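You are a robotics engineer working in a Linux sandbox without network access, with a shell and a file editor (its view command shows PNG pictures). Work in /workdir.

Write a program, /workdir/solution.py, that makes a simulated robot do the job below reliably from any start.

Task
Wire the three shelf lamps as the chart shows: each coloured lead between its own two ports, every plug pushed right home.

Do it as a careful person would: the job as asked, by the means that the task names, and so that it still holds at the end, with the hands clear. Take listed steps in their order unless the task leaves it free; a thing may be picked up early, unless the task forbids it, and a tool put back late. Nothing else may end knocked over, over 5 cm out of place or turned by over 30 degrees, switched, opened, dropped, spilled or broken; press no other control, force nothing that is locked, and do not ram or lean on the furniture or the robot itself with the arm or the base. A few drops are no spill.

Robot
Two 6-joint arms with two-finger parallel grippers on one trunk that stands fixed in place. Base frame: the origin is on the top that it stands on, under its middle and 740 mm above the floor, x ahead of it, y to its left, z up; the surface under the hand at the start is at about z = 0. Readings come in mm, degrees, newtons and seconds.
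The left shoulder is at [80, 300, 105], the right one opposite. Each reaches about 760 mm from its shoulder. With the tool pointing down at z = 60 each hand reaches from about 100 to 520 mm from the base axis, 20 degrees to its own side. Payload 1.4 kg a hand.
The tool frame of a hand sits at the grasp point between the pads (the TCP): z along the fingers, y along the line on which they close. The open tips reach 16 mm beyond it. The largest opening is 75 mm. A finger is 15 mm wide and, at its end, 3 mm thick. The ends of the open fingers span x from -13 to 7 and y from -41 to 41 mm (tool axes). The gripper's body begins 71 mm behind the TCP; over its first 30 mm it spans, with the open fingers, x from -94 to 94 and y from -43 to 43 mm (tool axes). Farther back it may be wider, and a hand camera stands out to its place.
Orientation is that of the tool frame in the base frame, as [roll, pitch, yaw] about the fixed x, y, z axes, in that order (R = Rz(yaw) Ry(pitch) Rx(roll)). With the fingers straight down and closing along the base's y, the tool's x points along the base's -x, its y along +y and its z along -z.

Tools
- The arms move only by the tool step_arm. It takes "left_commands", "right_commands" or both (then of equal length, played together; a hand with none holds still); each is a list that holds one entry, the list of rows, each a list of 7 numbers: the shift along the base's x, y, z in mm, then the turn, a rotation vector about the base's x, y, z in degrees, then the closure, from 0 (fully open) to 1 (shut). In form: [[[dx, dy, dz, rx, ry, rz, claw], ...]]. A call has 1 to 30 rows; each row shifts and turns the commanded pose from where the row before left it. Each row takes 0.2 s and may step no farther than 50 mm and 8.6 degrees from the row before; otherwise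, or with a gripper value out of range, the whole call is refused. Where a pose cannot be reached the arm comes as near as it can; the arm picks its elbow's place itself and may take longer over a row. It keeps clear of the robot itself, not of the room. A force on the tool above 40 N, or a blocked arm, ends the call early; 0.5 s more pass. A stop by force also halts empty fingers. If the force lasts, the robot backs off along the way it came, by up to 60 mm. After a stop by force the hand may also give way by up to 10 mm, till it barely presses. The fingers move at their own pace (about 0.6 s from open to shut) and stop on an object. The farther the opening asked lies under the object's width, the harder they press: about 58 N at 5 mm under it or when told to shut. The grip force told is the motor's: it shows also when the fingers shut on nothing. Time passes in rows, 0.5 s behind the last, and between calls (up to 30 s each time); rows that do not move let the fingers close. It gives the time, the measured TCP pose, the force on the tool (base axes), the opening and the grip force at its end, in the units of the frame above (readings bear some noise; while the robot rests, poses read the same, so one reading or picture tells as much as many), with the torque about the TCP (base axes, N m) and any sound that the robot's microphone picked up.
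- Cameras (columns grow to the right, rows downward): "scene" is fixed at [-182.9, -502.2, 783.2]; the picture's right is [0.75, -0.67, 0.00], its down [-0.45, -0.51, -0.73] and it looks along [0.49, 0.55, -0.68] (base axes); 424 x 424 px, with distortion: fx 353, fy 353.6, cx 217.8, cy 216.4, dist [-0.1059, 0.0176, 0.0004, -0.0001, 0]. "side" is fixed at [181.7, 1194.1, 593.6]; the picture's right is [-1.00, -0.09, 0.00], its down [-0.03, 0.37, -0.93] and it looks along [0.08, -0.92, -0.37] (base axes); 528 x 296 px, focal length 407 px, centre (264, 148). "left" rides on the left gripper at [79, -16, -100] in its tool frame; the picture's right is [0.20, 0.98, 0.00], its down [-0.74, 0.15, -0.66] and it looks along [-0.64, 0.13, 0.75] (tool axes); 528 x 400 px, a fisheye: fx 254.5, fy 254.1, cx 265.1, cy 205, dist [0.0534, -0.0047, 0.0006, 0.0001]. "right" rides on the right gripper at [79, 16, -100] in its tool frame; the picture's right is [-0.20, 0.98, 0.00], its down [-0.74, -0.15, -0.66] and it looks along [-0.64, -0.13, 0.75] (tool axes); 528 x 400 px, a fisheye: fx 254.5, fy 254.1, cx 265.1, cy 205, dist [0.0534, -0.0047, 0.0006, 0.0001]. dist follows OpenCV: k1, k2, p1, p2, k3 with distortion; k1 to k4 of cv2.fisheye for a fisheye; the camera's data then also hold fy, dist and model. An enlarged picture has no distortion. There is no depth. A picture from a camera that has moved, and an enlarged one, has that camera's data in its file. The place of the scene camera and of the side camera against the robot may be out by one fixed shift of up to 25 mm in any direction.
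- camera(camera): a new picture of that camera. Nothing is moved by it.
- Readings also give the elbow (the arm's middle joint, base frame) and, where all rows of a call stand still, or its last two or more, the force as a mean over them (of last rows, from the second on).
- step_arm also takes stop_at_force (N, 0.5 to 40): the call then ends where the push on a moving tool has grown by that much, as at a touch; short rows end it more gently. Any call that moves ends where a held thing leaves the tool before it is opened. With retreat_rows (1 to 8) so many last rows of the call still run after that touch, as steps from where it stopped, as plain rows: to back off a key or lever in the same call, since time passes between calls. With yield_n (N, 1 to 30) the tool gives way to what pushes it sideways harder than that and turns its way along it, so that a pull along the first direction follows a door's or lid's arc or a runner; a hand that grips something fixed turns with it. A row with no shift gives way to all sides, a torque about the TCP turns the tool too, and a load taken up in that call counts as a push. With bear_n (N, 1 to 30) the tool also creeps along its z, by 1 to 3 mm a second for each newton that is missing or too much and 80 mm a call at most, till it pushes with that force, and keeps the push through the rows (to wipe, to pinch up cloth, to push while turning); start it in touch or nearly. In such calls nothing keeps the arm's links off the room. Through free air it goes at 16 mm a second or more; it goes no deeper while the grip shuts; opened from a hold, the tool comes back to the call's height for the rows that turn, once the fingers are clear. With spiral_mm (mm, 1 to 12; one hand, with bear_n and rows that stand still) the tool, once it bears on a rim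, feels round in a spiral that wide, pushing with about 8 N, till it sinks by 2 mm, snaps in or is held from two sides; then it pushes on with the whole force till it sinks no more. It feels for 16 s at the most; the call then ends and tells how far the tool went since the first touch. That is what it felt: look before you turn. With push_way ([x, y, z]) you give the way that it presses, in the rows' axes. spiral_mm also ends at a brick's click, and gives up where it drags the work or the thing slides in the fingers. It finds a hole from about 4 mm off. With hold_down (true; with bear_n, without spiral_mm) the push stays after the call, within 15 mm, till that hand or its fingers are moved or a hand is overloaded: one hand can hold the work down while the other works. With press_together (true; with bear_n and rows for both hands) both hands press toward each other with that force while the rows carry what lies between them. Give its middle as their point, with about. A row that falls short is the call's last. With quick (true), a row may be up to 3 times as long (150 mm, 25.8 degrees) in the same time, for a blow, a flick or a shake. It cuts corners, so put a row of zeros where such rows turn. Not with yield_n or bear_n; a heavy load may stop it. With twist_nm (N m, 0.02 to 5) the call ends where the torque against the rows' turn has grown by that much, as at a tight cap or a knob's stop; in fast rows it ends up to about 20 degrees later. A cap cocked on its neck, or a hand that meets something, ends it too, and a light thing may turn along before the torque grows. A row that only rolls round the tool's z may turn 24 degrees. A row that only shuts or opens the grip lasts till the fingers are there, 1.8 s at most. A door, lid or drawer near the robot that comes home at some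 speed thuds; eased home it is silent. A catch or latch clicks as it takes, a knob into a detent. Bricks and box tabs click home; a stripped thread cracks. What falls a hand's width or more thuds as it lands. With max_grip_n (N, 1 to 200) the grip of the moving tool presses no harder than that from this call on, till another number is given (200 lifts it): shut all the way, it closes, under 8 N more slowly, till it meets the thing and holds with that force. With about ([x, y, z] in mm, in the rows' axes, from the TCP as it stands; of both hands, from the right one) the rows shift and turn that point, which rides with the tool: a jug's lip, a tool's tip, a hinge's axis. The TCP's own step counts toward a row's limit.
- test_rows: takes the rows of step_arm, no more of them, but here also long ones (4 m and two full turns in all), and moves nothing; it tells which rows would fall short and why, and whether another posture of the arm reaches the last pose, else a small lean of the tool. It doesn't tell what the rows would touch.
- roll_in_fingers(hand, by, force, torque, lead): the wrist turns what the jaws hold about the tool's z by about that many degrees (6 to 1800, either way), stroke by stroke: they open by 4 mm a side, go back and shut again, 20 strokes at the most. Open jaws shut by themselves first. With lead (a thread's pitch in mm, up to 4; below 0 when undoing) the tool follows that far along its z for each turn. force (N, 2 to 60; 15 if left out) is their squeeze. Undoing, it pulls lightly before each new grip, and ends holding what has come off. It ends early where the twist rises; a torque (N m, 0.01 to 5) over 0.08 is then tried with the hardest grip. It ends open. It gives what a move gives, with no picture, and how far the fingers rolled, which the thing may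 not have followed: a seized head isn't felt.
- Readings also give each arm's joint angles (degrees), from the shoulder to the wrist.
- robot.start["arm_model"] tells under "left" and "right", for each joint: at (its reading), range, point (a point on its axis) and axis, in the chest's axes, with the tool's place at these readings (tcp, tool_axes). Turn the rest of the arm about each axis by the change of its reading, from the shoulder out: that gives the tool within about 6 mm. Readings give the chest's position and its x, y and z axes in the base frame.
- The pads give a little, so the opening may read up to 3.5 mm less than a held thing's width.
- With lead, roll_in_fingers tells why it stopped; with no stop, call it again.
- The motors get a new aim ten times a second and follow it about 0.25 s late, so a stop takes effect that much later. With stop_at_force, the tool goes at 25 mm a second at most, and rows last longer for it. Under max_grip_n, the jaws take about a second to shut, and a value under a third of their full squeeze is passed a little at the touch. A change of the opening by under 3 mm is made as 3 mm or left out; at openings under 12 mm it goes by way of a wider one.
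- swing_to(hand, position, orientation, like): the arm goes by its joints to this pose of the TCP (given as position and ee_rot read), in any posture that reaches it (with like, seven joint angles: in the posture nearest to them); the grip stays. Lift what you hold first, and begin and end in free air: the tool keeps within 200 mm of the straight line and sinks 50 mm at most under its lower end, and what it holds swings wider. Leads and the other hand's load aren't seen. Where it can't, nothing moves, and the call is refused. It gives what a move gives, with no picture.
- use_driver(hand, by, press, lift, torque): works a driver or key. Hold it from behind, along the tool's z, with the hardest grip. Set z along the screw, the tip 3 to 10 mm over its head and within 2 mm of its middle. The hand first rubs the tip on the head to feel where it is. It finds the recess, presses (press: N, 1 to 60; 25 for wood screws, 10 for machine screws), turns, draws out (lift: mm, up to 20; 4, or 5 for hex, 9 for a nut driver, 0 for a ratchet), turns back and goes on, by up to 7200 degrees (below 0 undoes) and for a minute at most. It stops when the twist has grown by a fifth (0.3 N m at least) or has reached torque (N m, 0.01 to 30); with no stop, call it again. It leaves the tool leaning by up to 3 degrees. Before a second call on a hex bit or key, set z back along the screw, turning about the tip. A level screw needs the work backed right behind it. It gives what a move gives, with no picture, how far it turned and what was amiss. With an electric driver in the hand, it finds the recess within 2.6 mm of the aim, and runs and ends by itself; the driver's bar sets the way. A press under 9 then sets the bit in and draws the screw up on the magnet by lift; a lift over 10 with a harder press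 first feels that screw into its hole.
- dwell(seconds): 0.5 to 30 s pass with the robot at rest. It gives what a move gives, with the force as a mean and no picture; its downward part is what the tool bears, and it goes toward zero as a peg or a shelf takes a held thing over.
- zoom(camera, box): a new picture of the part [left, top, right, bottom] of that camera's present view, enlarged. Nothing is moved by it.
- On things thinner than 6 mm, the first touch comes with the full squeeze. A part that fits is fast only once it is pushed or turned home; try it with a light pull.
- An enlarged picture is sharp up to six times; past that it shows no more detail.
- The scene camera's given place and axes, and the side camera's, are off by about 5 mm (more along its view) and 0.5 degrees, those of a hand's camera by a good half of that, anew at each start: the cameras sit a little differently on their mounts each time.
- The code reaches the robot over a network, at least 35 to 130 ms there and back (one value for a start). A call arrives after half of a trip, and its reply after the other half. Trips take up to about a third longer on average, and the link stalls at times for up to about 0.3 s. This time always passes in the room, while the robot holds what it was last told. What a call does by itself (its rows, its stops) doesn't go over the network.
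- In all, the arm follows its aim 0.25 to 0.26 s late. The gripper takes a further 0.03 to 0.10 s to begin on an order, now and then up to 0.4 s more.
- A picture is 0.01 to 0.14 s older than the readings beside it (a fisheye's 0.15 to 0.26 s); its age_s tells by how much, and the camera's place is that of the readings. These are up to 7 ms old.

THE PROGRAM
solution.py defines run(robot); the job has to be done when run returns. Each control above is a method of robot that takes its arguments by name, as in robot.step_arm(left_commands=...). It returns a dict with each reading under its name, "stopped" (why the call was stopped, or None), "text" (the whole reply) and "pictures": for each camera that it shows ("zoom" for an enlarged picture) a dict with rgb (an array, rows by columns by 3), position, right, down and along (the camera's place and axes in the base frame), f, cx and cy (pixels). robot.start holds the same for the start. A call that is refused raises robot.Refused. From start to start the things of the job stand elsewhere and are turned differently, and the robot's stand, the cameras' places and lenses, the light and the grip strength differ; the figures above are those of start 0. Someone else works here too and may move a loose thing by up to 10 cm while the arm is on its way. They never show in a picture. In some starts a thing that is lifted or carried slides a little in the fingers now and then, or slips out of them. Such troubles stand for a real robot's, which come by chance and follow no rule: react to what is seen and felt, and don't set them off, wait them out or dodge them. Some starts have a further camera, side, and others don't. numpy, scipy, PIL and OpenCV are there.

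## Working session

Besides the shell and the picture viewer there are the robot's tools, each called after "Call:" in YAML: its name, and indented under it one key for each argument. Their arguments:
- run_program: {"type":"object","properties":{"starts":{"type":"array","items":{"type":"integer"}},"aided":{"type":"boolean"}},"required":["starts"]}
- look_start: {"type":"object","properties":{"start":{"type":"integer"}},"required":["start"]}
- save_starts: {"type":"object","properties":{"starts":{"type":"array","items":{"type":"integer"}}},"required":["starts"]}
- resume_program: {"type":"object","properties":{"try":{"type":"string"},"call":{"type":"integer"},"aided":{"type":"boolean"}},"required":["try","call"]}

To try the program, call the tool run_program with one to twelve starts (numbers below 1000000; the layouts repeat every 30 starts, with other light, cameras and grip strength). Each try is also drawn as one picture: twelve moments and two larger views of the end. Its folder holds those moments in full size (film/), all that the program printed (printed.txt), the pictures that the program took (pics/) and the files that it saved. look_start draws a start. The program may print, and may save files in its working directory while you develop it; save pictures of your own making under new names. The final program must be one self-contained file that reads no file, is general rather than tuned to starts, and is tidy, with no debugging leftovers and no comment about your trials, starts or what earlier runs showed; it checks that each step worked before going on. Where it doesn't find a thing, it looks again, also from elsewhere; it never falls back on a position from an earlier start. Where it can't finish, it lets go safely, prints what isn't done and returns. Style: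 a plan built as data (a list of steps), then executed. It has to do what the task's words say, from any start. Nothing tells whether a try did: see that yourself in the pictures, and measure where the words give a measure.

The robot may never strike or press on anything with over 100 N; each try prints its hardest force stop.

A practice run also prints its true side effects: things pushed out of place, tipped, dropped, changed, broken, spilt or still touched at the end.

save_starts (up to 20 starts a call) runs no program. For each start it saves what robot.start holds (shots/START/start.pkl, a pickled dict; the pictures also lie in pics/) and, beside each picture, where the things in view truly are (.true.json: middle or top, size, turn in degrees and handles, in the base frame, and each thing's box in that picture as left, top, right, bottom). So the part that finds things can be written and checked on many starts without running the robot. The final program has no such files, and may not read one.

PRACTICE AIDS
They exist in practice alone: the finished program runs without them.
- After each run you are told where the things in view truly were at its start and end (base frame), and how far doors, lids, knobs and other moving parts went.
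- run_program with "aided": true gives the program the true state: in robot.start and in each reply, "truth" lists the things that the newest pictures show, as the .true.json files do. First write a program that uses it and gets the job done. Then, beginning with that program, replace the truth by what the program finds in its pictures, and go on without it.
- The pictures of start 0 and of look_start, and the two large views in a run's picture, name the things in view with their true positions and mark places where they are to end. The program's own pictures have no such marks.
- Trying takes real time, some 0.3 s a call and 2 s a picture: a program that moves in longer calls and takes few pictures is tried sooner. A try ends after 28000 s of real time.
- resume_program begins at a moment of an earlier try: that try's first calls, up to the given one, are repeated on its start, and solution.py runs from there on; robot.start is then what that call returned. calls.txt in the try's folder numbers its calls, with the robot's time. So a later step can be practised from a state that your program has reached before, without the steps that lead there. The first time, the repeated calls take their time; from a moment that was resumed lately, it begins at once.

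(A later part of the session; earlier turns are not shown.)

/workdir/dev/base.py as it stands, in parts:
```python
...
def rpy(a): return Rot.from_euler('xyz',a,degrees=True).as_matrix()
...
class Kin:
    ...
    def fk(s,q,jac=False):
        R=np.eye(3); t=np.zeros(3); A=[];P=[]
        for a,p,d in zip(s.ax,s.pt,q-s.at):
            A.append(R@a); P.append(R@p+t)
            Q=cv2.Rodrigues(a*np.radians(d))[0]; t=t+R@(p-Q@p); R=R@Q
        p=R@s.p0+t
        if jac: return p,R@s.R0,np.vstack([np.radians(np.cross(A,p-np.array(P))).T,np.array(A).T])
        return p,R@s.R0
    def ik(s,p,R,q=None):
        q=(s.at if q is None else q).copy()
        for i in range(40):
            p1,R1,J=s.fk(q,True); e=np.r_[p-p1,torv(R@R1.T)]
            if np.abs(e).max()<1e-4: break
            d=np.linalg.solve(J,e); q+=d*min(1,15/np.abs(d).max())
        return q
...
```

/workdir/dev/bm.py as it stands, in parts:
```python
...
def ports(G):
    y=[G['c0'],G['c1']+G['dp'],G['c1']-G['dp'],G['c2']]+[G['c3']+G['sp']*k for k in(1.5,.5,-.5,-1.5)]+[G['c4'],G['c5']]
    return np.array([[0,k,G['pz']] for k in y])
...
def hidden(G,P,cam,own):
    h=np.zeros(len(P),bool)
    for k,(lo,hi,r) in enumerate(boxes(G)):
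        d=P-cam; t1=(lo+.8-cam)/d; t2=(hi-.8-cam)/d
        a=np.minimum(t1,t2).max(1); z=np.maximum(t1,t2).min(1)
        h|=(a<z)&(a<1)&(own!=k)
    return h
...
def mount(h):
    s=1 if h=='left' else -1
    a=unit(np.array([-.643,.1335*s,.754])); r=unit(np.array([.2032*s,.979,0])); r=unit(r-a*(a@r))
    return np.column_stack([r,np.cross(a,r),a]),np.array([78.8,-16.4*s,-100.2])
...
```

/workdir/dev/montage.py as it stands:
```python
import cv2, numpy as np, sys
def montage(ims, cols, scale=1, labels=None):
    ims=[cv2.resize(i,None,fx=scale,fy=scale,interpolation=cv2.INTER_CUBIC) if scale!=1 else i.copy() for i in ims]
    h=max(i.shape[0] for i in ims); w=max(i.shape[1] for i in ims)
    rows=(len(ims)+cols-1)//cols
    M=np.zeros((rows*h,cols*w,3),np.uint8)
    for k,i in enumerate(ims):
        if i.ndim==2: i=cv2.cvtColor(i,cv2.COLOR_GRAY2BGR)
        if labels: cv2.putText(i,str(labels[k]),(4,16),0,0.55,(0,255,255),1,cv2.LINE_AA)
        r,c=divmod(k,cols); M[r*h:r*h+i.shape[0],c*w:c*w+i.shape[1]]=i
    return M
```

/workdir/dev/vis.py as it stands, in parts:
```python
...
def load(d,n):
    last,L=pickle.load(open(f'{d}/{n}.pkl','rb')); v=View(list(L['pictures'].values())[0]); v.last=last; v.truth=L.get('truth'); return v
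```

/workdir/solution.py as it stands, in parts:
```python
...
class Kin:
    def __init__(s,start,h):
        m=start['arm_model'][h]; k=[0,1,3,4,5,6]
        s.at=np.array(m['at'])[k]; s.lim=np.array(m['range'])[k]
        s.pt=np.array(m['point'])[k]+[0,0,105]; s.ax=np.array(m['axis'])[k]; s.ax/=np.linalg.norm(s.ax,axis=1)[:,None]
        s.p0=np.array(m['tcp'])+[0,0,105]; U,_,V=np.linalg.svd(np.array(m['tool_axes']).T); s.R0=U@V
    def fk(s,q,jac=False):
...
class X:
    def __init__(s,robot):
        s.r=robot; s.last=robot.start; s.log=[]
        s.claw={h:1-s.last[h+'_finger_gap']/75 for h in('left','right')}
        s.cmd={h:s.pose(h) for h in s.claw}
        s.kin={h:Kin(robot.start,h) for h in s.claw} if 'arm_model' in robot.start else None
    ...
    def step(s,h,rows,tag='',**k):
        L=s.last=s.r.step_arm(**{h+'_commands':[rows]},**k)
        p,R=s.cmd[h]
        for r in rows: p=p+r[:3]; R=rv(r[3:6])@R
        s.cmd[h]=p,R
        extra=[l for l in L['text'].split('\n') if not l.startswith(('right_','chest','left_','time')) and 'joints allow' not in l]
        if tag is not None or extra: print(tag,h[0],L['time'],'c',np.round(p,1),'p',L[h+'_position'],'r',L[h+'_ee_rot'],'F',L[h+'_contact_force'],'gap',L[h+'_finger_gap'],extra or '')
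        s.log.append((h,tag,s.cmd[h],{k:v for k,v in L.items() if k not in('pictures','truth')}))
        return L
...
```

Call:
run_program:
  starts: [0]

```text
start 0: the program ran to its end; ended at 75 s after 35 calls; force stops 0; side effects: none; picture: runs/012_start0/film.png
truly, at the start (base frame, mm): red lead middle [256.0, 151.0, 3.0]; red barrel plug middle [349.0, 230.0, 7.0], turned -71.0 degrees; red barrel plug middle [378.0, 145.0, 7.0], turned -71.0 degrees; blue lead middle [191.0, 348.0, 3.0]; blue barrel plug middle [313.0, 355.0, 7.0], turned -109.0 degrees; blue barrel plug middle [284.0, 269.0, 7.0], turned -109.0 degrees; yellow lead middle [240.0, -303.0, 3.0]; yellow barrel plug middle [362.0, -291.0, 7.0], turned -106.0 degrees; yellow barrel plug middle [337.0, -378.0, 7.0], turned -106.0 degrees; black lead middle [187.0, 9.0, 4.0]; black barrel plug middle [309.0, -5.0, 7.0], turned -116.0 degrees; black barrel plug middle [267.0, -83.0, 7.0], turned -118.0 degrees; orange lead middle [273.0, -13.0, 3.0]; orange barrel plug middle [389.0, 28.0, 7.0], turned -93.0 degrees; orange barrel plug middle [385.0, -62.0, 7.0], turned -93.0 degrees; wiring chart middle [633.0, -34.0, 178.0], turned -92.0 degrees
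truly, at the end (base frame, mm): red lead middle [256.0, 151.0, 3.0]; red barrel plug middle [349.0, 230.0, 7.0], turned -71.0 degrees; red barrel plug middle [378.0, 145.0, 7.0], turned -71.0 degrees; blue lead middle [191.0, 348.0, 3.0]; blue barrel plug middle [313.0, 355.0, 7.0], turned -109.0 degrees; blue barrel plug middle [284.0, 269.0, 7.0], turned -109.0 degrees; yellow lead middle [240.0, -303.0, 3.0]; yellow barrel plug middle [362.0, -291.0, 7.0], turned -106.0 degrees; yellow barrel plug middle [337.0, -378.0, 7.0], turned -106.0 degrees; black lead middle [187.0, 9.0, 4.0]; black barrel plug middle [309.0, -5.0, 7.0], turned -116.0 degrees; black barrel plug middle [267.0, -83.0, 7.0], turned -118.0 degrees; orange lead middle [273.0, -13.0, 3.0]; orange barrel plug middle [389.0, 28.0, 7.0], turned -93.0 degrees; orange barrel plug middle [385.0, -62.0, 7.0], turned -93.0 degrees; wiring chart middle [633.0, -34.0, 178.0], turned -92.0 degrees
r [179.8, 32.7, 179.9] F [-5.8, 0.2, -1.4] gap 0.0 
push l 46.5 c [412. 242.  52.] p [404.7, 241.2, 50.6] r [179.8, 32.7, -180.0] F [-6.0, 1.5, -1.5] gap 0.0 
push l 47.8 c [418. 242.  52.] p [410.8, 241.7, 49.5] r [179.7, 32.5, -179.8] F [-5.7, 0.6, -1.8] gap 0.0 
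push l 49.0 c [424. 242.  52.] p [418.4, 242.2, 51.5] r [179.8, 32.8, -179.5] F [-6.1, 0.0, -1.3] gap 0.0 
push l 50.2 c [430. 242.  52.] p [423.7, 241.9, 51.6] r [179.9, 32.9, -179.4] F [-5.8, -0.5, -1.5] gap 0.0 
push l 51.4 c [436. 242.  52.] p [426.9, 242.1, 51.8] r [179.9, 32.6, -179.4] F [-7.9, -0.1, 0.5] gap 0.0 
push l 52.7 c [442. 242.  52.] p [426.9, 242.3, 52.2] r [179.9, 31.4, -179.6] F [-11.6, 1.0, 1.0] gap 0.0 
push l 53.9 c [448. 242.  52.] p [427.0, 242.7, 52.8] r [179.8, 30.1, -179.8] F [-12.8, -0.4, 4.0] gap 0.0 
push l 55.1 c [454. 242.  52.] p [427.0, 242.7, 53.2] r [179.6, 28.8, -179.9] F [-14.8, 0.4, 6.4] gap 0.0 
push l 56.4 c [460. 242.  52.] p [427.2, 242.8, 53.4] r [179.6, 27.8, 180.0] F [-16.2, 1.5, 7.5] gap 0.0 
push l 57.6 c [466. 242.  52.] p [427.0, 242.8, 53.9] r [179.6, 26.3, 179.9] F [-17.0, 0.3, 8.5] gap 0.0 
push l 58.8 c [472. 242.  52.] p [427.1, 243.0, 54.2] r [179.6, 25.3, 179.7] F [-18.3, -0.1, 9.2] gap 0.0 
push l 60.0 c [478. 242.  52.] p [427.0, 243.1, 54.8] r [179.5, 24.0, 179.7] F [-20.7, 0.9, 11.8] gap 0.0 
push l 61.3 c [484. 242.  52.] p [427.1, 243.2, 55.2] r [179.6, 23.0, 179.6] F [-21.2, 0.3, 12.2] gap 0.0 
push l 62.5 c [490. 242.  52.] p [427.3, 243.3, 55.5] r [179.5, 21.5, 179.5] F [-21.9, 0.9, 14.1] gap 0.0 
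go l 64.4 c [370. 242.  52.] p [369.0, 244.1, 49.3] r [-179.9, 31.7, 179.2] F [5.1, 0.6, 1.4] gap 0.0 
go l 65.9 c [370. 300.  40.] p [367.6, 302.9, 36.1] r [179.8, 31.7, -178.9] F [5.2, -1.1, 1.1] gap 0.0 
down l 67.1 c [370. 300.  24.] p [368.6, 302.5, 27.6] r [179.8, 33.1, -179.1] F [0.3, -0.5, 2.7] gap 0.0 
down l 68.3 c [370. 300.  18.] p [370.4, 302.0, 23.7] r [179.9, 33.5, -179.2] F [0.4, 0.4, 3.4] gap 0.0 
down l 69.5 c [370. 300.  12.] p [369.8, 301.8, 17.8] r [179.9, 33.4, -179.2] F [0.3, -0.1, 3.2] gap 0.0 
down l 70.8 c [370. 300.   6.] p [369.9, 301.4, 13.0] r [179.8, 33.3, -179.3] F [-2.5, 1.1, 8.9] gap 0.0 
down l 72.0 c [370. 300.   0.] p [369.9, 301.4, 12.8] r [179.9, 33.3, -179.2] F [-6.2, 0.6, 13.7] gap 0.0 
down l 73.2 c [370. 300.  -6.] p [370.0, 301.5, 12.5] r [179.8, 33.3, -179.2] F [-8.0, 0.0, 20.5] gap 0.0 
go l 74.8 c [370. 300.  80.] p [372.1, 301.9, 73.7] r [179.8, 32.8, -179.2] F [-0.1, -0.3, -2.7] gap 0.0
```

```bash
cd /workdir; grep dith runs/012_start0/printed.txt; python3 - <<'E'
import sys; sys.path.insert(0,'dev')
from base import *
np.set_printoptions(precision=2,suppress=True,linewidth=200)
st=pickle.load(open('shots/0/start.pkl','rb')); log=pickle.load(open('runs/012_start0/log.pkl','rb'))
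h='left';K=Kin(st,h)
for hh,tag,c,L in log:
    if tag not in('push','down'): continue
    q=K.ik(np.array(L[h+'_position']),rpy(L[h+'_ee_rot']),np.array(L[h+'_joint angles'])[[0,1,3,4,5,6]]); qc=K.ik(*c,q)
    J=K.fk(q,True)[2]; tau=J[:3].T@np.array(L[h+'_contact_force'])*180/np.pi/1000+J[3:].T@np.array(L[h+'_wrist_torque'])
    print(tag,'lag',qc-q,'tau',tau,L[h+'_wrist_torque'])
E
```

```text
dith l 8.9 c [400. 242.  52.] p [399.1, 242.3, 51.5] r [179.8, 32.8, 179.9] F [-1.1, -0.5, -1.1] gap 0.0 
dith l 44.1 c [400. 242.  52.] p [397.5, 241.7, 50.5] r [179.8, 32.7, 179.8] F [-1.6, 0.9, 0.2] gap 0.0 
push lag [-0.33  1.13 -1.4  -0.09 -0.27 -0.23] tau [ 0.18  0.76  2.27  1.42 -0.07  0.06] [0.02, -0.01, 0.09]
push lag [-0.5   1.14 -1.38 -0.14 -0.41 -0.46] tau [-0.2   0.84  2.47  1.54  0.09 -0.03] [0.0, 0.01, 0.04]
push lag [-0.45  0.87 -1.32 -0.16 -0.56 -0.61] tau [ 0.04  0.91  2.4   1.45 -0.01  0.03] [0.02, -0.01, 0.08]
push lag [-0.32  0.93 -1.03 -0.21 -0.61 -0.72] tau [ 0.29  0.75  2.31  1.46 -0.14  0.05] [-0.01, -0.01, 0.06]
push lag [-0.37  1.15 -1.3  -0.05 -0.6  -0.83] tau [ 0.43  0.82  2.26  1.4  -0.18  0.08] [0.02, -0.01, 0.09]
push lag [-0.38  1.54 -1.6  -0.44 -0.56 -0.87] tau [ 0.38  0.06  2.11  1.53 -0.14  0.11] [-0.02, -0.18, 0.11]
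push lag [-0.38  1.98 -1.59 -2.07 -0.26 -0.82] tau [ 0.22  0.04  3.11  2.34 -0.1   0.05] [-0.06, -0.21, 0.08]
push lag [-0.39  2.31 -1.41 -3.87 -0.06 -0.77] tau [ 0.79 -1.02  2.4   2.29 -0.27  0.09] [0.0, -0.27, 0.09]
push lag [-0.52  2.59 -1.25 -5.62 -0.08 -0.91] tau [ 0.6  -1.87  2.2   2.54 -0.21  0.1 ] [-0.06, -0.37, 0.1]
push lag [-0.57  3.04 -1.49 -6.82  0.09 -0.94] tau [ 0.24 -2.2   2.33  2.84 -0.07  0.1 ] [-0.09, -0.39, 0.14]
push lag [-0.59  3.2  -1.19 -8.76  0.34 -0.98] tau [ 0.71 -2.54  2.22  2.98 -0.29  0.16] [-0.09, -0.4, 0.15]
push lag [-0.61  3.66 -1.49 -9.9   0.55 -0.87] tau [ 0.96 -2.77  2.35  3.24 -0.35  0.13] [-0.04, -0.45, 0.12]
push lag [ -0.68   3.9   -1.4  -11.53   0.6   -1.02] tau [ 0.73 -3.58  2.36  3.75 -0.27  0.1 ] [-0.08, -0.46, 0.12]
push lag [ -0.67   4.34  -1.73 -12.62   0.87  -0.98] tau [ 0.96 -3.76  2.33  3.84 -0.38  0.14] [-0.08, -0.51, 0.13]
push lag [ -0.72   4.31  -1.41 -14.41   0.99  -1.  ] tau [ 0.75 -4.39  2.07  4.06 -0.25  0.12] [-0.03, -0.51, 0.16]
down lag [ 0.24  0.82  0.16 -0.89 -0.56 -0.55] tau [ 0.08 -0.68 -0.84 -0.2  -0.03  0.08] [0.01, 0.12, 0.08]
down lag [ 0.21  0.98  0.4  -0.88 -0.43 -0.49] tau [-0.2  -0.87 -1.07 -0.27  0.13  0.04] [0.02, 0.15, 0.08]
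down lag [ 0.17  1.1   0.37 -1.07 -0.45 -0.53] tau [-0.03 -0.85 -1.01 -0.27  0.04  0.04] [0.02, 0.1, 0.06]
down lag [ 0.03  1.21  0.63 -1.55 -0.57 -0.56] tau [-0.37 -2.22 -1.75 -0.15  0.18 -0.01] [-0.04, 0.13, 0.03]
down lag [ 0.08  2.09  1.4  -3.19 -0.5  -0.6 ] tau [-0.26 -3.26 -1.92  0.23  0.14  0.04] [-0.02, 0.14, 0.07]
down lag [ 0.04  2.98  2.15 -4.82 -0.62 -0.64] tau [-0.06 -5.03 -3.35  0.02  0.06  0.03] [0.0, 0.17, 0.05]
```

```bash
mkdir -p /workdir/src; cd /workdir; cat > src/a_base.py <<'E'
"""Wire the three shelf lamps as the chart shows.

Units are mm, degrees and newtons. Poses are 4 x 4 matrices in the board's frame: the origin lies
on the table under the splitter's IN port, x points into the boxes, y to the left and z up.
"""
from collections import namedtuple

import cv2
import numpy as np
from scipy.spatial.transform import Rotation

X, Y, Z = np.eye(3)


class Trouble(Exception):
    """A step did not work out."""


# ---------------------------------------------------------------- geometry

def unit(v):
    return v / (np.linalg.norm(v, axis=-1, keepdims=True) + 1e-12)


def turn(vector):
    return cv2.Rodrigues(np.radians(np.asarray(vector, float)))[0]


def turn_of(matrix):
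    return Rotation.from_matrix(matrix).as_rotvec(degrees=True)


def pose(place=(0, 0, 0), axes=np.eye(3)):
    result = np.eye(4)
    result[:3, :3], result[:3, 3] = axes, place
    return result


def inverse(frame):
    return pose(-frame[:3, 3] @ frame[:3, :3], frame[:3, :3].T)


def carry(frame, points):
    return np.asarray(points, float) @ frame[:3, :3].T + frame[:3, 3]


def twist(step):
    """The pose that a shift and a rotation vector, six numbers in all, stand for."""
    return pose(step[:3], turn(step[3:]))


def twist_of(frame):
    return np.r_[frame[:3, 3], turn_of(frame[:3, :3])]


def shifted(frame, by):
    return pose(frame[:3, 3] + by, frame[:3, :3])


def blend(a, b, share):
    axes = turn(share * turn_of(b[:3, :3] @ a[:3, :3].T)) @ a[:3, :3]
    return pose(a[:3, 3] + share * (b[:3, 3] - a[:3, 3]), axes)


def squared_up(axes):
    u, _, v = np.linalg.svd(axes)
    return u @ v


def wrapped(angle):
    return (angle + 180) % 360 - 180


def solve(errors, x, spread, outlier=None, rounds=4):
    """Least squares with a prior of zero mean on x. Gives x and its information matrix."""
    x, prior = np.array(x, float), np.diag(1 / np.square(spread, dtype=float))
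    for _ in range(rounds):
        e = errors(x)
        slope = np.stack([(errors(x + step) - e) / 1e-3 for step in np.eye(len(x)) * 1e-3], 1)
        weight = np.ones(len(e)) if outlier is None else 1 / (1 + (e / outlier) ** 2)
        information = slope.T @ (slope * weight[:, None]) + prior
        x -= np.linalg.solve(information, slope.T @ (weight * e) + prior @ x)
    return x, information


# ---------------------------------------------------------------- pictures

class View:
    """A picture with its lens. `frame` is the camera's pose: x right, y down, z along the view."""

    def __init__(self, picture, frame=None):
        self.rgb = picture["rgb"].astype(np.float32)
        self.focal = np.array([picture["f"], picture.get("fy", picture["f"])])
        self.centre = np.array([picture["cx"], picture["cy"]]) - 0.5
        self.fisheye = picture["dist"] if picture.get("model") == "fisheye" else None
        self.size = np.array(self.rgb.shape[1::-1])
        self.frame = frame
        self.grey = cv2.GaussianBlur(self.rgb.mean(2), (0, 0), 0.5)
        self.root = cv2.GaussianBlur(np.sqrt(self.rgb + 4), (0, 0), 0.8)
        self.hidden = np.zeros(self.rgb.shape[:2], np.float32)
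        if self.fisheye is not None:
            columns, rows = np.meshgrid(*map(np.arange, self.size))
            self.hidden[np.hypot(columns - self.centre[0], rows - self.centre[1]) > 256] = 1

    def project(self, points, frame=None):
        frame = self.frame if frame is None else frame
        ray = (points - frame[:3, 3]) @ frame[:3, :3]
        if self.fisheye is None:
            flat = ray[..., :2] / np.maximum(ray[..., 2:], 1e-3)
        else:
            out = np.hypot(ray[..., 0], ray[..., 1]) + 1e-9
            angle = np.arctan2(out, ray[..., 2])
            angle = angle * np.polyval([*self.fisheye[::-1], 1], angle ** 2)
            flat = ray[..., :2] * (angle / out)[..., None]
        return flat * self.focal + self.centre

    def sample(self, image, pixels, outside=None):
        grid = np.clip(pixels, -9, 9999).astype(np.float32).reshape(-1, pixels.shape[-2], 2)
        border = cv2.BORDER_REPLICATE if outside is None else cv2.BORDER_CONSTANT
        values = cv2.remap(image, grid, None, cv2.INTER_LINEAR, borderMode=border,
                           borderValue=outside or 0)
        return values.reshape(pixels.shape[:-1] + image.shape[2:])

    def shows(self, pixels):
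        return self.sample(self.hidden, pixels, outside=1) < 0.01

    def scale(self, points, frame=None):
        """Pixels to a millimetre at these points."""
        frame = self.frame if frame is None else frame
        ray = points - frame[:3, 3]
        depth = ray @ frame[:3, 2] if self.fisheye is None else np.linalg.norm(ray, axis=-1)
        return self.focal[0] / np.maximum(depth, 10)

    def normals(self, points, along, outward, frame=None):
        """The pixels of outline points and the outline's outward directions in the picture."""
        pixels = self.project(points, frame)
        across = unit(self.project(points + 0.1 * along, frame) - pixels)[:, ::-1] * [1, -1]
        side = ((self.project(points + 0.1 * outward, frame) - pixels) * across).sum(1)
        return pixels, across * np.sign(side)[:, None]

    def edges(self, image, pixels, across, reach):
        """The nearest strong edges along these directions, and their strengths.

        In a grey image only rises count, in a colour image any change.
        """
        steps = np.arange(-np.ceil(reach) - 1.5, np.ceil(reach) + 1.6, 0.5)
        lines = pixels[:, None] + steps[:, None] * across[:, None]
        along = (across[:, ::-1] * [1, -1])[:, None]
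        profile = sum(self.sample(image, lines + k * along) for k in (-1.5, -0.5, 0.5, 1.5)) / 4
        rise, steps = profile[:, 2:] - profile[:, :-2], steps[1:-1]
        rise = np.linalg.norm(rise, axis=2) if rise.ndim == 3 else rise
        peak = (rise[:, 1:-1] >= rise[:, :-2]) & (rise[:, 1:-1] >= rise[:, 2:])
        best = (peak * rise[:, 1:-1] * np.exp(-0.5 * (steps[1:-1] / reach) ** 2)).argmax(1)
        each = np.arange(len(best))
        before, at, after = (rise[each, best + k] for k in range(3))
        offset = steps[best + 1] + 0.5 * summit(before, at, after)
        return pixels + offset[:, None] * across, at * peak[each, best]


def summit(before, at, after):
    """Where the parabola through three evenly spaced values peaks."""
    return np.clip(0.5 * (before - after) / (before - 2 * at + after - 1e-9), -1, 1)
E
cat > src/b_board.py <<'E'


# ---------------------------------------------------------------- the board

PORT_Z = 34.0
PORTS = {"power out": 335, "dimmer in": 242, "dimmer out": 198, "brass lamp": 100, "splitter in": 0,
         "splitter 1": -40, "splitter 2": -80, "splitter 3": -120, "white lamp": -225,
         "green lamp": -340}
BOXES = [((0, y - half, 11.2), (62, y + half, 62), 4.3) for y, half in
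         ((335, 37.2), (220, 47.5), (100, 27.5), (-60, 85), (-225, 27.5), (-340, 27.5))]
PLANK = ((0.4, -400, 0), (70, 390, 11.6), 1.0)
Fix = namedtuple("Fix", "frame information share ports")


def port_place(port):
    return np.array([0, PORTS[port], PORT_Z])


def board_edges(spacing=4):
    """Points on the rounded edges of the boxes: core point, direction, side, radius, box."""
    rows = []
    for index, (low, high, radius) in enumerate(BOXES + [PLANK]):
        middle, half = np.add(low, high) / 2, np.subtract(high, low) / 2 - radius
        for axis, along in enumerate(np.eye(3)):
            count = max(1, int(2 * half[axis] / spacing))
            for signs in ((1, 1), (1, -1), (-1, 1), (-1, -1)):
                side = np.insert(signs, axis, 0)
                for share in (2 * np.arange(count) + 1) / count - 1:
                    rows.append([*middle + half * (side + 0.94 * share * along), *along, *side, radius, index])
    return np.array(rows)


BOARD_EDGES = board_edges()


def board_outline(eye):
    """The outline of the board from this place: points, their directions, outward directions."""
    core, along, side, radius, owner = np.split(BOARD_EDGES, [3, 6, 9, 10], axis=1)
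    outward = unit(np.cross(along, core - eye))
    outward *= np.sign((outward * side).sum(1, keepdims=True))
    points = core + radius * outward
    seen = (outward * side > -1e-9).all(1)
    for index, (low, high, _) in enumerate(BOXES + [PLANK]):
        a, b = ((np.add(corner, inset) - eye) / (points - eye + 1e-9) for corner, inset in ((low, .8), (high, -.8)))
        enter, leave = np.minimum(a, b).max(1), np.maximum(a, b).min(1)
        seen &= (enter >= leave) | (enter >= 1) | (owner[:, 0] == index)
    return points[seen], along[seen], outward[seen]


def find_hole(view, frame, place, reach):
    """The pixel of the port's hole within this many mm of its expected place, or None."""
    pitch, rim = 0.25, 22
    half = int(reach / pitch) + rim
    y, z = np.meshgrid(*[np.arange(-half, half + 1) * pitch] * 2)
    patch = view.sample(view.grey, view.project(place + np.stack([0 * y, y, z], -1), frame))
    radius = np.hypot(*np.meshgrid(*[np.arange(-rim, rim + 1) * pitch] * 2)).astype(np.float32)
    disc = np.clip((radius - 3.0) / 0.8, -0.5, 0.5)
    ring = np.exp(-0.5 * ((radius - 3.3) / 0.45) ** 2) - np.float32(0.3) * (radius < 2.8)
    score = np.maximum(*(cv2.matchTemplate(patch, form, cv2.TM_CCOEFF_NORMED) for form in (disc, ring)))
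    _, best, _, (a, b) = cv2.minMaxLoc(score)
    if best < 0.7 or min(a, b) == 0 or max(a, b) == len(score) - 1:
        return None
    offset = np.array([a + summit(*score[b, a - 1:a + 2]), b + summit(*score[b - 1:b + 2, a])])
    return view.project(place + np.r_[0, (offset + rim - half) * pitch], frame)


def fit_board(view, empty, reaches=(8, 5, 3, 2), spread=(4, 4, 4, 1, 1, 1)):
    """The camera's pose from the board's outline and the holes of the empty ports."""
    x, information, share, holes = np.zeros(6), None, 0, {}
    for reach in reaches:
        frame = view.frame @ twist(x)
        points, along, outward = board_outline(frame[:3, 3])
        pixels, across = view.normals(points, along, outward, frame)
        keep = view.shows(pixels + 3 * across) & view.shows(pixels - 3 * across)
        keep &= view.scale(points, frame) > 0.6
        if keep.sum() < 30:
            return None
        points, across = points[keep], across[keep]
        found, strength = view.edges(view.root, pixels[keep], across, reach)
        weight = (strength > 0.3) / 1.2
        holes = {}
        for port in empty:
            place = port_place(port)
            scale = view.scale(place, frame)
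            if scale > 0.9 and view.shows(view.project(place + 3.5 * np.array([Y, -Y, Z, -Z]), frame)).all():
                hole = find_hole(view, frame, place, max(1.5, reach / scale))
                if hole is not None:
                    holes[port] = hole
        places = np.reshape([port_place(port) for port in holes], (-1, 3))
        centres = np.reshape(list(holes.values()), (-1, 2))

        def errors(step):
            trial = view.frame @ twist(step)
            outline = ((view.project(points, trial) - found) * across).sum(1) * weight
            return np.r_[outline, np.tile((view.project(places, trial) - centres).ravel(), 12)]

        x, information = solve(errors, x, spread, outlier=reach / 5)
        share = np.mean((np.abs(errors(x)[:len(points)]) < 0.8) & (weight > 0))
    return Fix(view.frame @ twist(x), information, share, list(holes))
E
cat > src/c_hand.py <<'E'


# ---------------------------------------------------------------- the hand

FINGER_OUTLINE = np.array([(-52.4, 0, -47.3), (-6.3, 0, 15.9), (5.9, 0, 15.7), (6.1, 2.7, 15.8),
                           (6.2, 7.6, -11.7), (6.4, 20.4, -42.5)])
FINGER_PARTS = [[(6, 0, 16), (6, 2.7, 16), (-6.3, 0, 16), (-6.3, 2.7, 16), (6, 0, -12), (6, 7.6, -12), (-27, 0, -12)],
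                [(6, 0, -12), (6, 7.6, -12), (-27, 0, -12), (6.5, 22, -43), (7, 23, -62), (7, 0, -62),
                 (-60, 0, -56), (-30, 19, -50)]]
PALM = [(12, -46, -56), (12, 46, -56), (-40, -46, -60), (-40, 46, -60), (30, -46, -100), (30, 46, -100)]


def camera_mount(side):
    sign = 1 if side == "left" else -1
    right, along = np.array([0.2032 * sign, 0.979, 0]), np.array([-0.643, 0.1335 * sign, 0.754])
    return pose((78.8, -16.4 * sign, -100.2), squared_up(np.column_stack([right, np.cross(along, right), along])))


def on_finger(points, gap, sign):
    return (np.array(points, float) + Y * gap / 2) * [1, sign, 1]


def hand_cover(view, mount, gap, margin):
    """The mask of the pixels that the hand itself takes up, widened by a margin in mm."""
    mask = np.zeros(view.hidden.shape, np.uint8)
    for corners in [on_finger(part, gap, sign) for part in FINGER_PARTS for sign in (1, -1)] + [np.array(PALM, float)]:
        shares = np.linspace(0, 1, 5)[:, None, None, None]
        points = (shares * corners[:, None] + (1 - shares) * corners).reshape(-1, 3)
        pixels = np.clip(view.project(points, mount), -5000, 5000).round().astype(np.int32)
        cv2.fillConvexPoly(mask, cv2.convexHull(pixels), 1)
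    size = 2 * round(margin * view.focal[0] / 130) + 1
    return cv2.dilate(mask, cv2.getStructuringElement(cv2.MORPH_ELLIPSE, (size, size))).astype(np.float32)


def fit_mount(view, mount):
    """The camera's pose on the hand from the outline of the open fingers, and the share that fits."""
    points, along, outward = [], [], []
    for sign in (1, -1):
        corners = on_finger(FINGER_OUTLINE, 75, sign)
        middle = on_finger((0, 3, -25), 75, sign)
        for k, (first, last, count) in enumerate(((.3, .95, 12), (.2, .8, 4), (.3, .7, 6), (.1, .85, 10), (.1, .7, 8))):
            for share in np.linspace(first, last, count):
                points.append(corners[k] + share * (corners[k + 1] - corners[k]))
                along.append(unit(corners[k + 1] - corners[k]))
                outward.append(Z if k == 2 else Y * sign * (1 if k > 2 else -1))
    points, along, outward = map(np.array, (points, along, outward))
    x, zoom = np.zeros(6), view.focal[0] / 254
    for reach in (14, 10, 6, 4, 2):
        pixels, across = view.normals(points, along, outward, mount @ twist(x))
        found, strength = view.edges(view.grey, pixels, across, reach * zoom)
        weight = ((strength > 2) & view.shows(pixels)) / (0.4 * zoom)

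        def errors(step):
            return ((view.project(points, mount @ twist(step)) - found) * across).sum(1) * weight

        x, _ = solve(errors, x, (3, 3, 4, 0.25, 0.25, 0.25), outlier=reach / 2)
    return mount @ twist(x), np.mean((np.abs(errors(x)) < 2) & (weight > 0))
E
sed -i '/middle = on_finger((0, 3, -25)/d' src/c_hand.py
cat > src/e_arm.py <<'E'


# ---------------------------------------------------------------- the arms

FRICTION = np.array([0.4, 1.0, 1.0, 1.15, 0.85, 0.9])           # degrees that a joint trails its aim
STIFFNESS = np.radians([80, 80, 80, 10, 10, 10]) * 1000         # N mm to a degree
TURNING = [0, 1, 3, 4, 5, 6]
DOWN = np.diag([-1.0, 1.0, -1.0])


class Chain:
    """The kinematics of one arm in the robot's base frame."""

    def __init__(self, model, chest):
        self.rest = np.array(model["at"])[TURNING]
        self.low, self.high = np.array(model["range"])[TURNING].T
        self.points = np.array(model["point"])[TURNING] + chest
        self.axes = unit(np.array(model["axis"])[TURNING])
        self.tool = pose(np.add(model["tcp"], chest), squared_up(np.transpose(model["tool_axes"])))

    def links(self, joints):
        frames = [np.eye(4)]
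        for axis, point, angle in zip(self.axes, self.points, joints - self.rest):
            axes = turn(axis * angle)
            frames.append(frames[-1] @ pose(point - axes @ point, axes))
        return np.array(frames[1:])

    def forward(self, joints):
        return self.links(joints)[-1] @ self.tool

    def slopes(self, joints, point=(0, 0, 0)):
        """The tool's pose, and how a point of it shifts and turns with each joint."""
        frames = self.links(joints)
        tool = frames[-1] @ self.tool
        axes = np.einsum("kij,kj->ki", frames[:, :3, :3], self.axes)
        pivots = np.einsum("kij,kj->ki", frames[:, :3, :3], self.points) + frames[:, :3, 3]
        return tool, np.vstack([np.radians(np.cross(axes, carry(tool, point) - pivots)).T, axes.T])

    def inverse(self, goal, joints):
        joints = joints.copy()
        for _ in range(30):
            tool, slopes = self.slopes(joints)
            error = np.r_[goal[:3, 3] - tool[:3, 3], turn_of(goal[:3, :3] @ tool[:3, :3].T)]
            if np.abs(error).max() < 0.005:
                return joints
            step = np.linalg.lstsq(slopes, error, rcond=1e-4)[0]
            joints += step * min(1, 20 / np.abs(step).max())
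        return None

    def margin(self, joints):
        return -np.inf if joints is None else min((joints - self.low).min(), (self.high - joints).min())


class Arm:
    """One arm with its camera. It learns from its pictures of the board where it truly is."""

    def __init__(self, robot, side):
        self.robot, self.side = robot, side
        self.chain = Chain(robot.start["arm_model"][side], robot.start["chest position"])
        self.read(robot.start)
        self.aim = self.chain.forward(self.joints)
        self.gap = 75.0
        self.bias = np.zeros(6)
        self.mount = camera_mount(side)
        self.stand, self.errors, self.fixes = np.eye(4), np.zeros(18), []
        self.local, self.local_joints = np.zeros(6), self.joints

    def read(self, reply):
        self.reply = reply
        told = np.array(reply[self.side + "_joint angles"])[TURNING]
        axes = Rotation.from_euler("xyz", reply[self.side + "_ee_rot"], degrees=True).as_matrix()
        joints = self.chain.inverse(pose(reply[self.side + "_position"], axes), told)
        self.joints = told if joints is None else joints
        self.opening = reply[self.side + "_finger_gap"]

    # ---- where the tool truly is

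    def modelled(self, joints, errors):
        base = pose((*errors[:2], 0), turn(Z * errors[2])) @ self.stand
        sag = np.r_[0, errors[9:12], 0, 0] * (joints - self.chain.rest) / 100
        return base @ self.chain.forward(joints + errors[3:9] + sag) @ twist(errors[12:])

    def tool(self, joints=None):
        joints = self.joints if joints is None else joints
        fade = np.exp(-0.5 * np.sum(((joints - self.local_joints) / 20) ** 2))
        return self.modelled(joints, self.errors) @ twist(fade * self.local)

    def joints_for(self, goal, joints=None):
        joints = self.joints if joints is None else joints
        for _ in range(3):
            aim = inverse(self.stand) @ goal @ inverse(self.tool(joints)) @ self.stand @ self.chain.forward(joints)
            joints = self.chain.inverse(aim, joints)
            if joints is None:
                return None
        return joints

    def learn(self, fix):
        slack = np.diag(np.square([0.6, 0.6, 0.6, 0.2, 0.2, 0.2]))
        weight = np.linalg.cholesky(np.linalg.inv(np.linalg.inv(fix.information) + slack)).T
        self.fixes = self.fixes[-24:] + [(self.joints, inverse(fix.frame), weight)]
        spread = [30, 30, 5] + [2] * 6 + [1.5] * 3 + [1.5] * 3 + [0.5] * 3

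        def errors(x):
            return np.concatenate([w @ twist_of(seen @ self.modelled(joints, x) @ self.mount)
                                   for joints, seen, w in self.fixes])

        self.errors, _ = solve(errors, self.errors, spread, outlier=3, rounds=2 if len(self.fixes) > 3 else 4)
        camera = self.modelled(self.joints, self.errors) @ self.mount
        step = np.linalg.solve(fix.information + np.linalg.inv(4 * slack),
                               fix.information @ twist_of(inverse(camera) @ fix.frame))
        self.local, self.local_joints = twist_of(self.mount @ twist(step) @ inverse(self.mount)), self.joints

    # ---- pictures

    def look(self, box=None):
        if box is None:
            picture = self.robot.camera(camera=self.side)["pictures"][self.side]
        else:
            picture = self.robot.zoom(camera=self.side, box=[int(k) for k in box])["pictures"]["zoom"]
        view = View(picture, self.tool() @ self.mount)
        view.hidden = np.maximum(view.hidden, hand_cover(view, self.mount, self.opening, 1.0))
        return view

    # ---- moving

    def play(self, aims, gap=None, **options):
        """Send the motors through these joint angles."""
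        self.gap = self.gap if gap is None else gap
        claw = float(np.clip(1 - self.gap / 75, 0, 1))
        rows, aim = [], self.aim
        for goal in (self.chain.forward(joints + self.bias) for joints in aims):
            size = max(np.linalg.norm(goal[:3, 3] - aim[:3, 3]) / 45,
                       np.linalg.norm(turn_of(goal[:3, :3] @ aim[:3, :3].T)) / 8)
            for left in range(int(size) + 1, 0, -1):
                part = blend(aim, goal, 1 / left)
                shift = np.round(part[:3, 3] - aim[:3, 3], 1)
                swing = np.round(turn_of(part[:3, :3] @ aim[:3, :3].T), 1)
                aim = pose(aim[:3, 3] + shift, turn(swing) @ aim[:3, :3])
                rows.append(([*shift.tolist(), *swing.tolist(), claw], aim))
        text = ""
        for first in range(0, len(rows), 30):
            batch = rows[first:first + 30]
            self.read(self.robot.step_arm(**{self.side + "_commands": [[row for row, _ in batch]]}, **options))
            self.aim, text = batch[-1][1], text + self.reply["text"]
            if self.reply["stopped"] or "out of reach" in self.reply["text"]:
                self.aim, self.bias = self.chain.forward(self.joints), np.zeros(6)
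                raise Trouble("the %s arm was stopped: %s" % (self.side, self.reply["stopped"] or "out of reach"))
        return text

    def path(self, goals, step):
        """Joint angles along straight lines through these tool poses."""
        path, at = [self.joints], self.tool()
        for goal in goals:
            size = max(np.linalg.norm(goal[:3, 3] - at[:3, 3]) / step,
                       np.linalg.norm(turn_of(goal[:3, :3] @ at[:3, :3].T)) / min(7, step / 3))
            for share in np.linspace(0, 1, int(size) + 2)[1:]:
                path.append(self.joints_for(blend(at, goal, share), path[-1]))
                if self.chain.margin(path[-1]) < 2:
                    raise Trouble("the %s arm can't follow that way" % self.side)
            at = goal
        return np.array(path)

    def move(self, *goals, step=35, gap=None):
        """Go through these tool poses, with each joint's aim led ahead by its friction."""
        path, lead, aims = self.path(goals, step), np.zeros(6), []
        for before, joints in zip(path, path[1:]):
            lead = np.clip(lead + 8 * (joints - before), -FRICTION, FRICTION)
            aims.append(joints + 0.8 * lead)
        self.play(aims + [path[-1]], gap)

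    def shake(self, joints):
        """Aims that swing ever less about these angles, which leaves no friction standing."""
        swing = FRICTION * [1, 1, -1, 1, 1, 1]
        return [joints + size * swing for size in np.repeat([1.3, -1.2, 1.05, -0.95, 0.85, -0.75, 0.6, -0.45], 2)] + [joints]

    def settle(self, goal, within=1.2, tries=3):
        joints = self.joints_for(goal)
        if self.chain.margin(joints) < 2:
            raise Trouble("the %s arm can't reach that pose" % self.side)
        for _ in range(tries):
            self.play(self.shake(joints))
            self.bias += 0.7 * np.clip(joints - self.joints, -3, 3)
            if np.linalg.norm(self.tool()[:3, 3] - goal[:3, 3]) < within:
                break

    def strain(self, joints, force, point):
        """How far the aims have to lead for this force at a point of the tool."""
        slopes = self.chain.slopes(joints, point)[1][:3]
        return slopes.T @ (self.stand[:3, :3].T @ force) * np.degrees(1) / STIFFNESS

    def grip(self, gap, rows=4):
        self.play([self.chain.inverse(self.aim, self.joints) - self.bias] * rows, gap)


def leaning(place, heading=0.0, lean=33.0):
    """The tool's pose with the fingers pointing down and forward along this heading."""
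    return pose(place, turn(Z * heading) @ turn(-Y * lean) @ DOWN)
E
cat > dev/dbg.py <<'E'


import pickle
np.set_printoptions(precision=1, suppress=True, linewidth=200)
COUNT = [0]
def keep(view, name, **more):
    pickle.dump(dict(rgb=view.rgb.astype(np.uint8), f=view.focal[0], fy=view.focal[1], cx=view.centre[0] + .5, cy=view.centre[1] + .5,
                     model='fisheye' if view.fisheye is not None else None, dist=view.fisheye, frame=view.frame, hidden=view.hidden > .5, **more), open(name + '.pkl', 'wb'))
def state(arm, tag=''):
    T = arm.tool(); L = arm.reply; h = arm.side
    extra = [l for l in L['text'].split('\n') if not l.startswith(('right_', 'chest', 'left_', 'time')) and 'joints allow' not in l]
    print(tag, h[0], L['time'], T[:3, 3], turn_of(T[:3, :3] @ DOWN.T), 'F', L[h + '_contact_force'], 'gap', arm.opening, extra or '')
E
cat > dev/x1.py <<'E'
def locate(arm, name, reaches=(8,5,3,2), spread=(4,4,4,1,1,1), box=None):
    v=arm.look(box); fix=fit_board(v,list(PORTS),reaches,spread)
    if fix:
        print(name,'fix',twist_of(inverse(v.frame)@fix.frame),round(fix.share,2),len(fix.ports))
        arm.learn(fix); v.frame=arm.tool()@arm.mount
    keep(v,name,mount=arm.mount,gap=arm.opening); return v
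def run(robot):
    arm=Arm(robot,'left'); B=pose((445,22,0),turn(Z*-.4)); arm.stand=inverse(B)
    arm.move(leaning((-190,200,110),0,15)); state(arm)
    v=arm.look(); v.hidden*=0; arm.mount,share=fit_mount(v,arm.mount); print('mount',twist_of(inverse(camera_mount('left'))@arm.mount),share)
    locate(arm,'a0',(16,12,8,5,3,2),(10,10,10,4,4,4))
    for k,(y,z,hd) in enumerate(((100,90,-15),(280,70,15))):
        arm.move(leaning((-110,y,z),hd,28)); state(arm); locate(arm,f'a{k+1}',(12,8,5,3,2))
    print(arm.errors)
    c=carry(inverse(B),(349,230,6.5)); hd=19.4; d=turn(Z*hd)@X
    G=leaning(c-9*d+Z*11.5,hd)
    arm.move(shifted(G,Z*35),gap=32); arm.settle(shifted(G,Z*25)); state(arm,'over'); locate(arm,'b0'); keep(arm.look([205,60,325,220]),'b1')
    arm.move(G,step=6); state(arm,'down'); locate(arm,'c0'); keep(arm.look([215,110,315,210]),'c1')
    arm.grip(0); state(arm,'shut'); keep(arm.look([215,110,315,210]),'c2')
    arm.move(shifted(G,Z*35),step=15); state(arm,'up')
    P=leaning((-50,242,PORT_Z+11.5)); arm.move(P); arm.settle(P); state(arm,'front'); locate(arm,'d0'); keep(arm.look([215,110,315,210]),'d1')
    pickle.dump((arm.errors,arm.mount,arm.bias,arm.aim,arm.local,arm.local_joints,arm.fixes),open('arm.pkl','wb'))
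E
cat src/a_base.py src/b_board.py src/c_hand.py src/e_arm.py dev/dbg.py dev/x1.py > solution.py; python3 -c "
import solution as S,pickle,numpy as np
st=pickle.load(open('shots/0/start.pkl','rb'))
class R: start=st
a=S.Arm(R,'left'); a.stand=S.inverse(S.pose((445,22,0))); print(a.path([S.leaning((-190,200,110),0,15)],35))
v=S.View(st['pictures']['left'],a.tool()@a.mount); m,s=S.fit_mount(v,a.mount); print(m[:3,3]-a.mount[:3,3],s); a.mount=m
v.hidden=np.maximum(v.hidden,S.hand_cover(v,m,75,1))
import time;t=time.time();f=S.fit_board(v,list(S.PORTS),(16,12,8,5,3,2),(10,10,10,4,4,4));print(time.time()-t,S.twist_of(S.inverse(v.frame)@f.frame),f.share,f.ports);a.learn(f);print(a.errors,a.local,time.time()-t)
"
```

```text
[[  0.5  24.8  76.3  78.8  89.    1. ]
 [  3.   15.3  89.   72.5  89.4   3.5]
 [  6.2   6.4  99.6  67.8  90.1   6.5]
 [ 10.1  -2.  108.5  64.5  91.2  10.2]
 [ 15.2 -10.1 116.   62.4  92.9  15. ]
 [ 21.8 -17.8 122.1  61.7  95.5  21.1]]
[ 1.2 -2.8 -4.9] 0.7
0.0640411376953125 [-5.2  3.5 -2.6 -1.4 -0.5 -1.6] 0.9325842696629213 ['dimmer in', 'dimmer out', 'brass lamp']
[ 2.4  0.   0.5 -0.1 -0.1 -0.4 -1.  -1.4  0.1 -0.   0.  -0.  -0.   0.   0.1  0.1 -0.1 -0. ] [-0. -0.  0.  0. -0. -0.] 0.07974720001220703
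```

Call:
run_program:
  starts: [0]

```text
start 0: the program ran to its end; ended at 32 s after 23 calls; force stops 0; side effects: sl red lead a is still touched; picture: runs/013_start0/film.png
truly, at the start (base frame, mm): red lead middle [256.0, 151.0, 3.0]; red barrel plug middle [349.0, 230.0, 7.0], turned -71.0 degrees; red barrel plug middle [378.0, 145.0, 7.0], turned -71.0 degrees; blue lead middle [191.0, 348.0, 3.0]; blue barrel plug middle [313.0, 355.0, 7.0], turned -109.0 degrees; blue barrel plug middle [284.0, 269.0, 7.0], turned -109.0 degrees; yellow lead middle [240.0, -303.0, 3.0]; yellow barrel plug middle [362.0, -291.0, 7.0], turned -106.0 degrees; yellow barrel plug middle [337.0, -378.0, 7.0], turned -106.0 degrees; black lead middle [187.0, 9.0, 4.0]; black barrel plug middle [309.0, -5.0, 7.0], turned -116.0 degrees; black barrel plug middle [267.0, -83.0, 7.0], turned -118.0 degrees; orange lead middle [273.0, -13.0, 3.0]; orange barrel plug middle [389.0, 28.0, 7.0], turned -93.0 degrees; orange barrel plug middle [385.0, -62.0, 7.0], turned -93.0 degrees; wiring chart middle [633.0, -34.0, 178.0], turned -92.0 degrees
truly, at the end (base frame, mm): red lead middle [282.0, 210.0, 9.0]; red barrel plug middle [406.0, 267.0, 31.0], turned -90.0 degrees; red barrel plug middle [382.0, 144.0, 7.0], turned -90.0 degrees; blue lead middle [191.0, 348.0, 3.0]; blue barrel plug middle [313.0, 355.0, 7.0], turned -109.0 degrees; blue barrel plug middle [284.0, 269.0, 7.0], turned -109.0 degrees; yellow lead middle [240.0, -303.0, 3.0]; yellow barrel plug middle [362.0, -291.0, 7.0], turned -106.0 degrees; yellow barrel plug middle [337.0, -378.0, 7.0], turned -106.0 degrees; black lead middle [187.0, 9.0, 4.0]; black barrel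 plug middle [309.0, -5.0, 7.0], turned -116.0 degrees; black barrel plug middle [267.0, -83.0, 7.0], turned -118.0 degrees; orange lead middle [273.0, -13.0, 3.0]; orange barrel plug middle [389.0, 28.0, 7.0], turned -93.0 degrees; orange barrel plug middle [385.0, -62.0, 7.0], turned -93.0 degrees; wiring chart middle [633.0, -34.0, 178.0], turned -92.0 degrees
 l 1.8 [-193.   199.8  111.3] [ -0.4 -14.   -0.9] F [2.0, -0.9, 0.9] gap 75.0 
mount [-1.8  1.8 -4.9 -0.2  0.1  0.2] 0.75
a0 fix [-5.8 -2.2  0.6 -1.4 -0.5 -2. ] 0.75 0
 l 3.8 [-119.8  105.2   84.5] [ -3.7 -26.  -14. ] F [-2.5, 2.4, -0.7] gap 75.0 
a1 fix [ 4.5 -0.6 -0.2  0.5 -0.4  0.2] 0.85 2
 l 5.9 [-114.3  280.1   66.1] [  4.1 -26.6  15.4] F [3.2, -1.5, -0.1] gap 75.0 
a2 fix [-2.3  1.5  1.1 -0.  -0.2 -0.3] 0.85 3
[ 2.4  0.4  0.1 -0.1 -0.3  0.8 -1.  -1.2  0.6  1.2 -1.  -0.3  0.5 -0.1  0.   0.1 -0.3 -0. ]
over l 15.8 [-106.9  204.4   42.9] [  5.6 -32.8  18.9] F [0.6, 0.0, -0.7] gap 31.8 
b0 fix [ 1.3  0.6  0.2  0.2 -0.2  0. ] 0.87 2
down l 18.0 [-105.6  202.9   21.4] [  5.6 -32.5  18.8] F [0.6, 0.1, 1.7] gap 31.8 
c0 fix [ 0.7 -0.2 -0.  -0.1 -0.1 -0. ] 0.85 2
shut l 20.1 [-105.8  203.    21.3] [  5.6 -32.6  18.8] F [1.2, -1.8, 1.9] gap 11.6 
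up l 21.6 [-105.4  203.2   49.3] [  5.5 -32.7  18.9] F [0.5, 1.2, -3.3] gap 11.6 
front l 31.1 [-50.3 242.5  44.6] [  0.1 -32.8   0.2] F [-0.3, -0.5, -1.2] gap 11.6 
d0 fix [-0.2  0.2  0.3 -0.2 -0.1  0. ] 0.8 3
```

```bash
cd /workdir; cat > dev/sh.py <<'E'
import sys,pickle,glob,cv2,numpy as np
sys.path.insert(0,'/workdir/dev')
from montage import montage
d=glob.glob(f'/workdir/runs/{sys.argv[1]}*')[0]; names=sys.argv[2].split(','); cols=int(sys.argv[3]) if len(sys.argv)>3 else 2; sc=float(sys.argv[4]) if len(sys.argv)>4 else 1
ims=[]
for n in names:
    p=pickle.load(open(glob.glob(f'{d}/{n}*.pkl')[0],'rb')); im=(255*(p['rgb'][...,::-1]/255.)**.7).astype(np.uint8)
    if len(sys.argv)>5: cv2.drawContours(im,cv2.findContours(p['hidden'].astype(np.uint8),cv2.RETR_LIST,cv2.CHAIN_APPROX_NONE)[0],-1,(0,255,0),1)
    ims.append(im)
cv2.imwrite('/workdir/dev/v.png',montage(ims,cols,sc,names))
E
python3 dev/sh.py 013 b0,c0,d0,c1,c2,d1 3 .9 m
```

```text
(no output)
```

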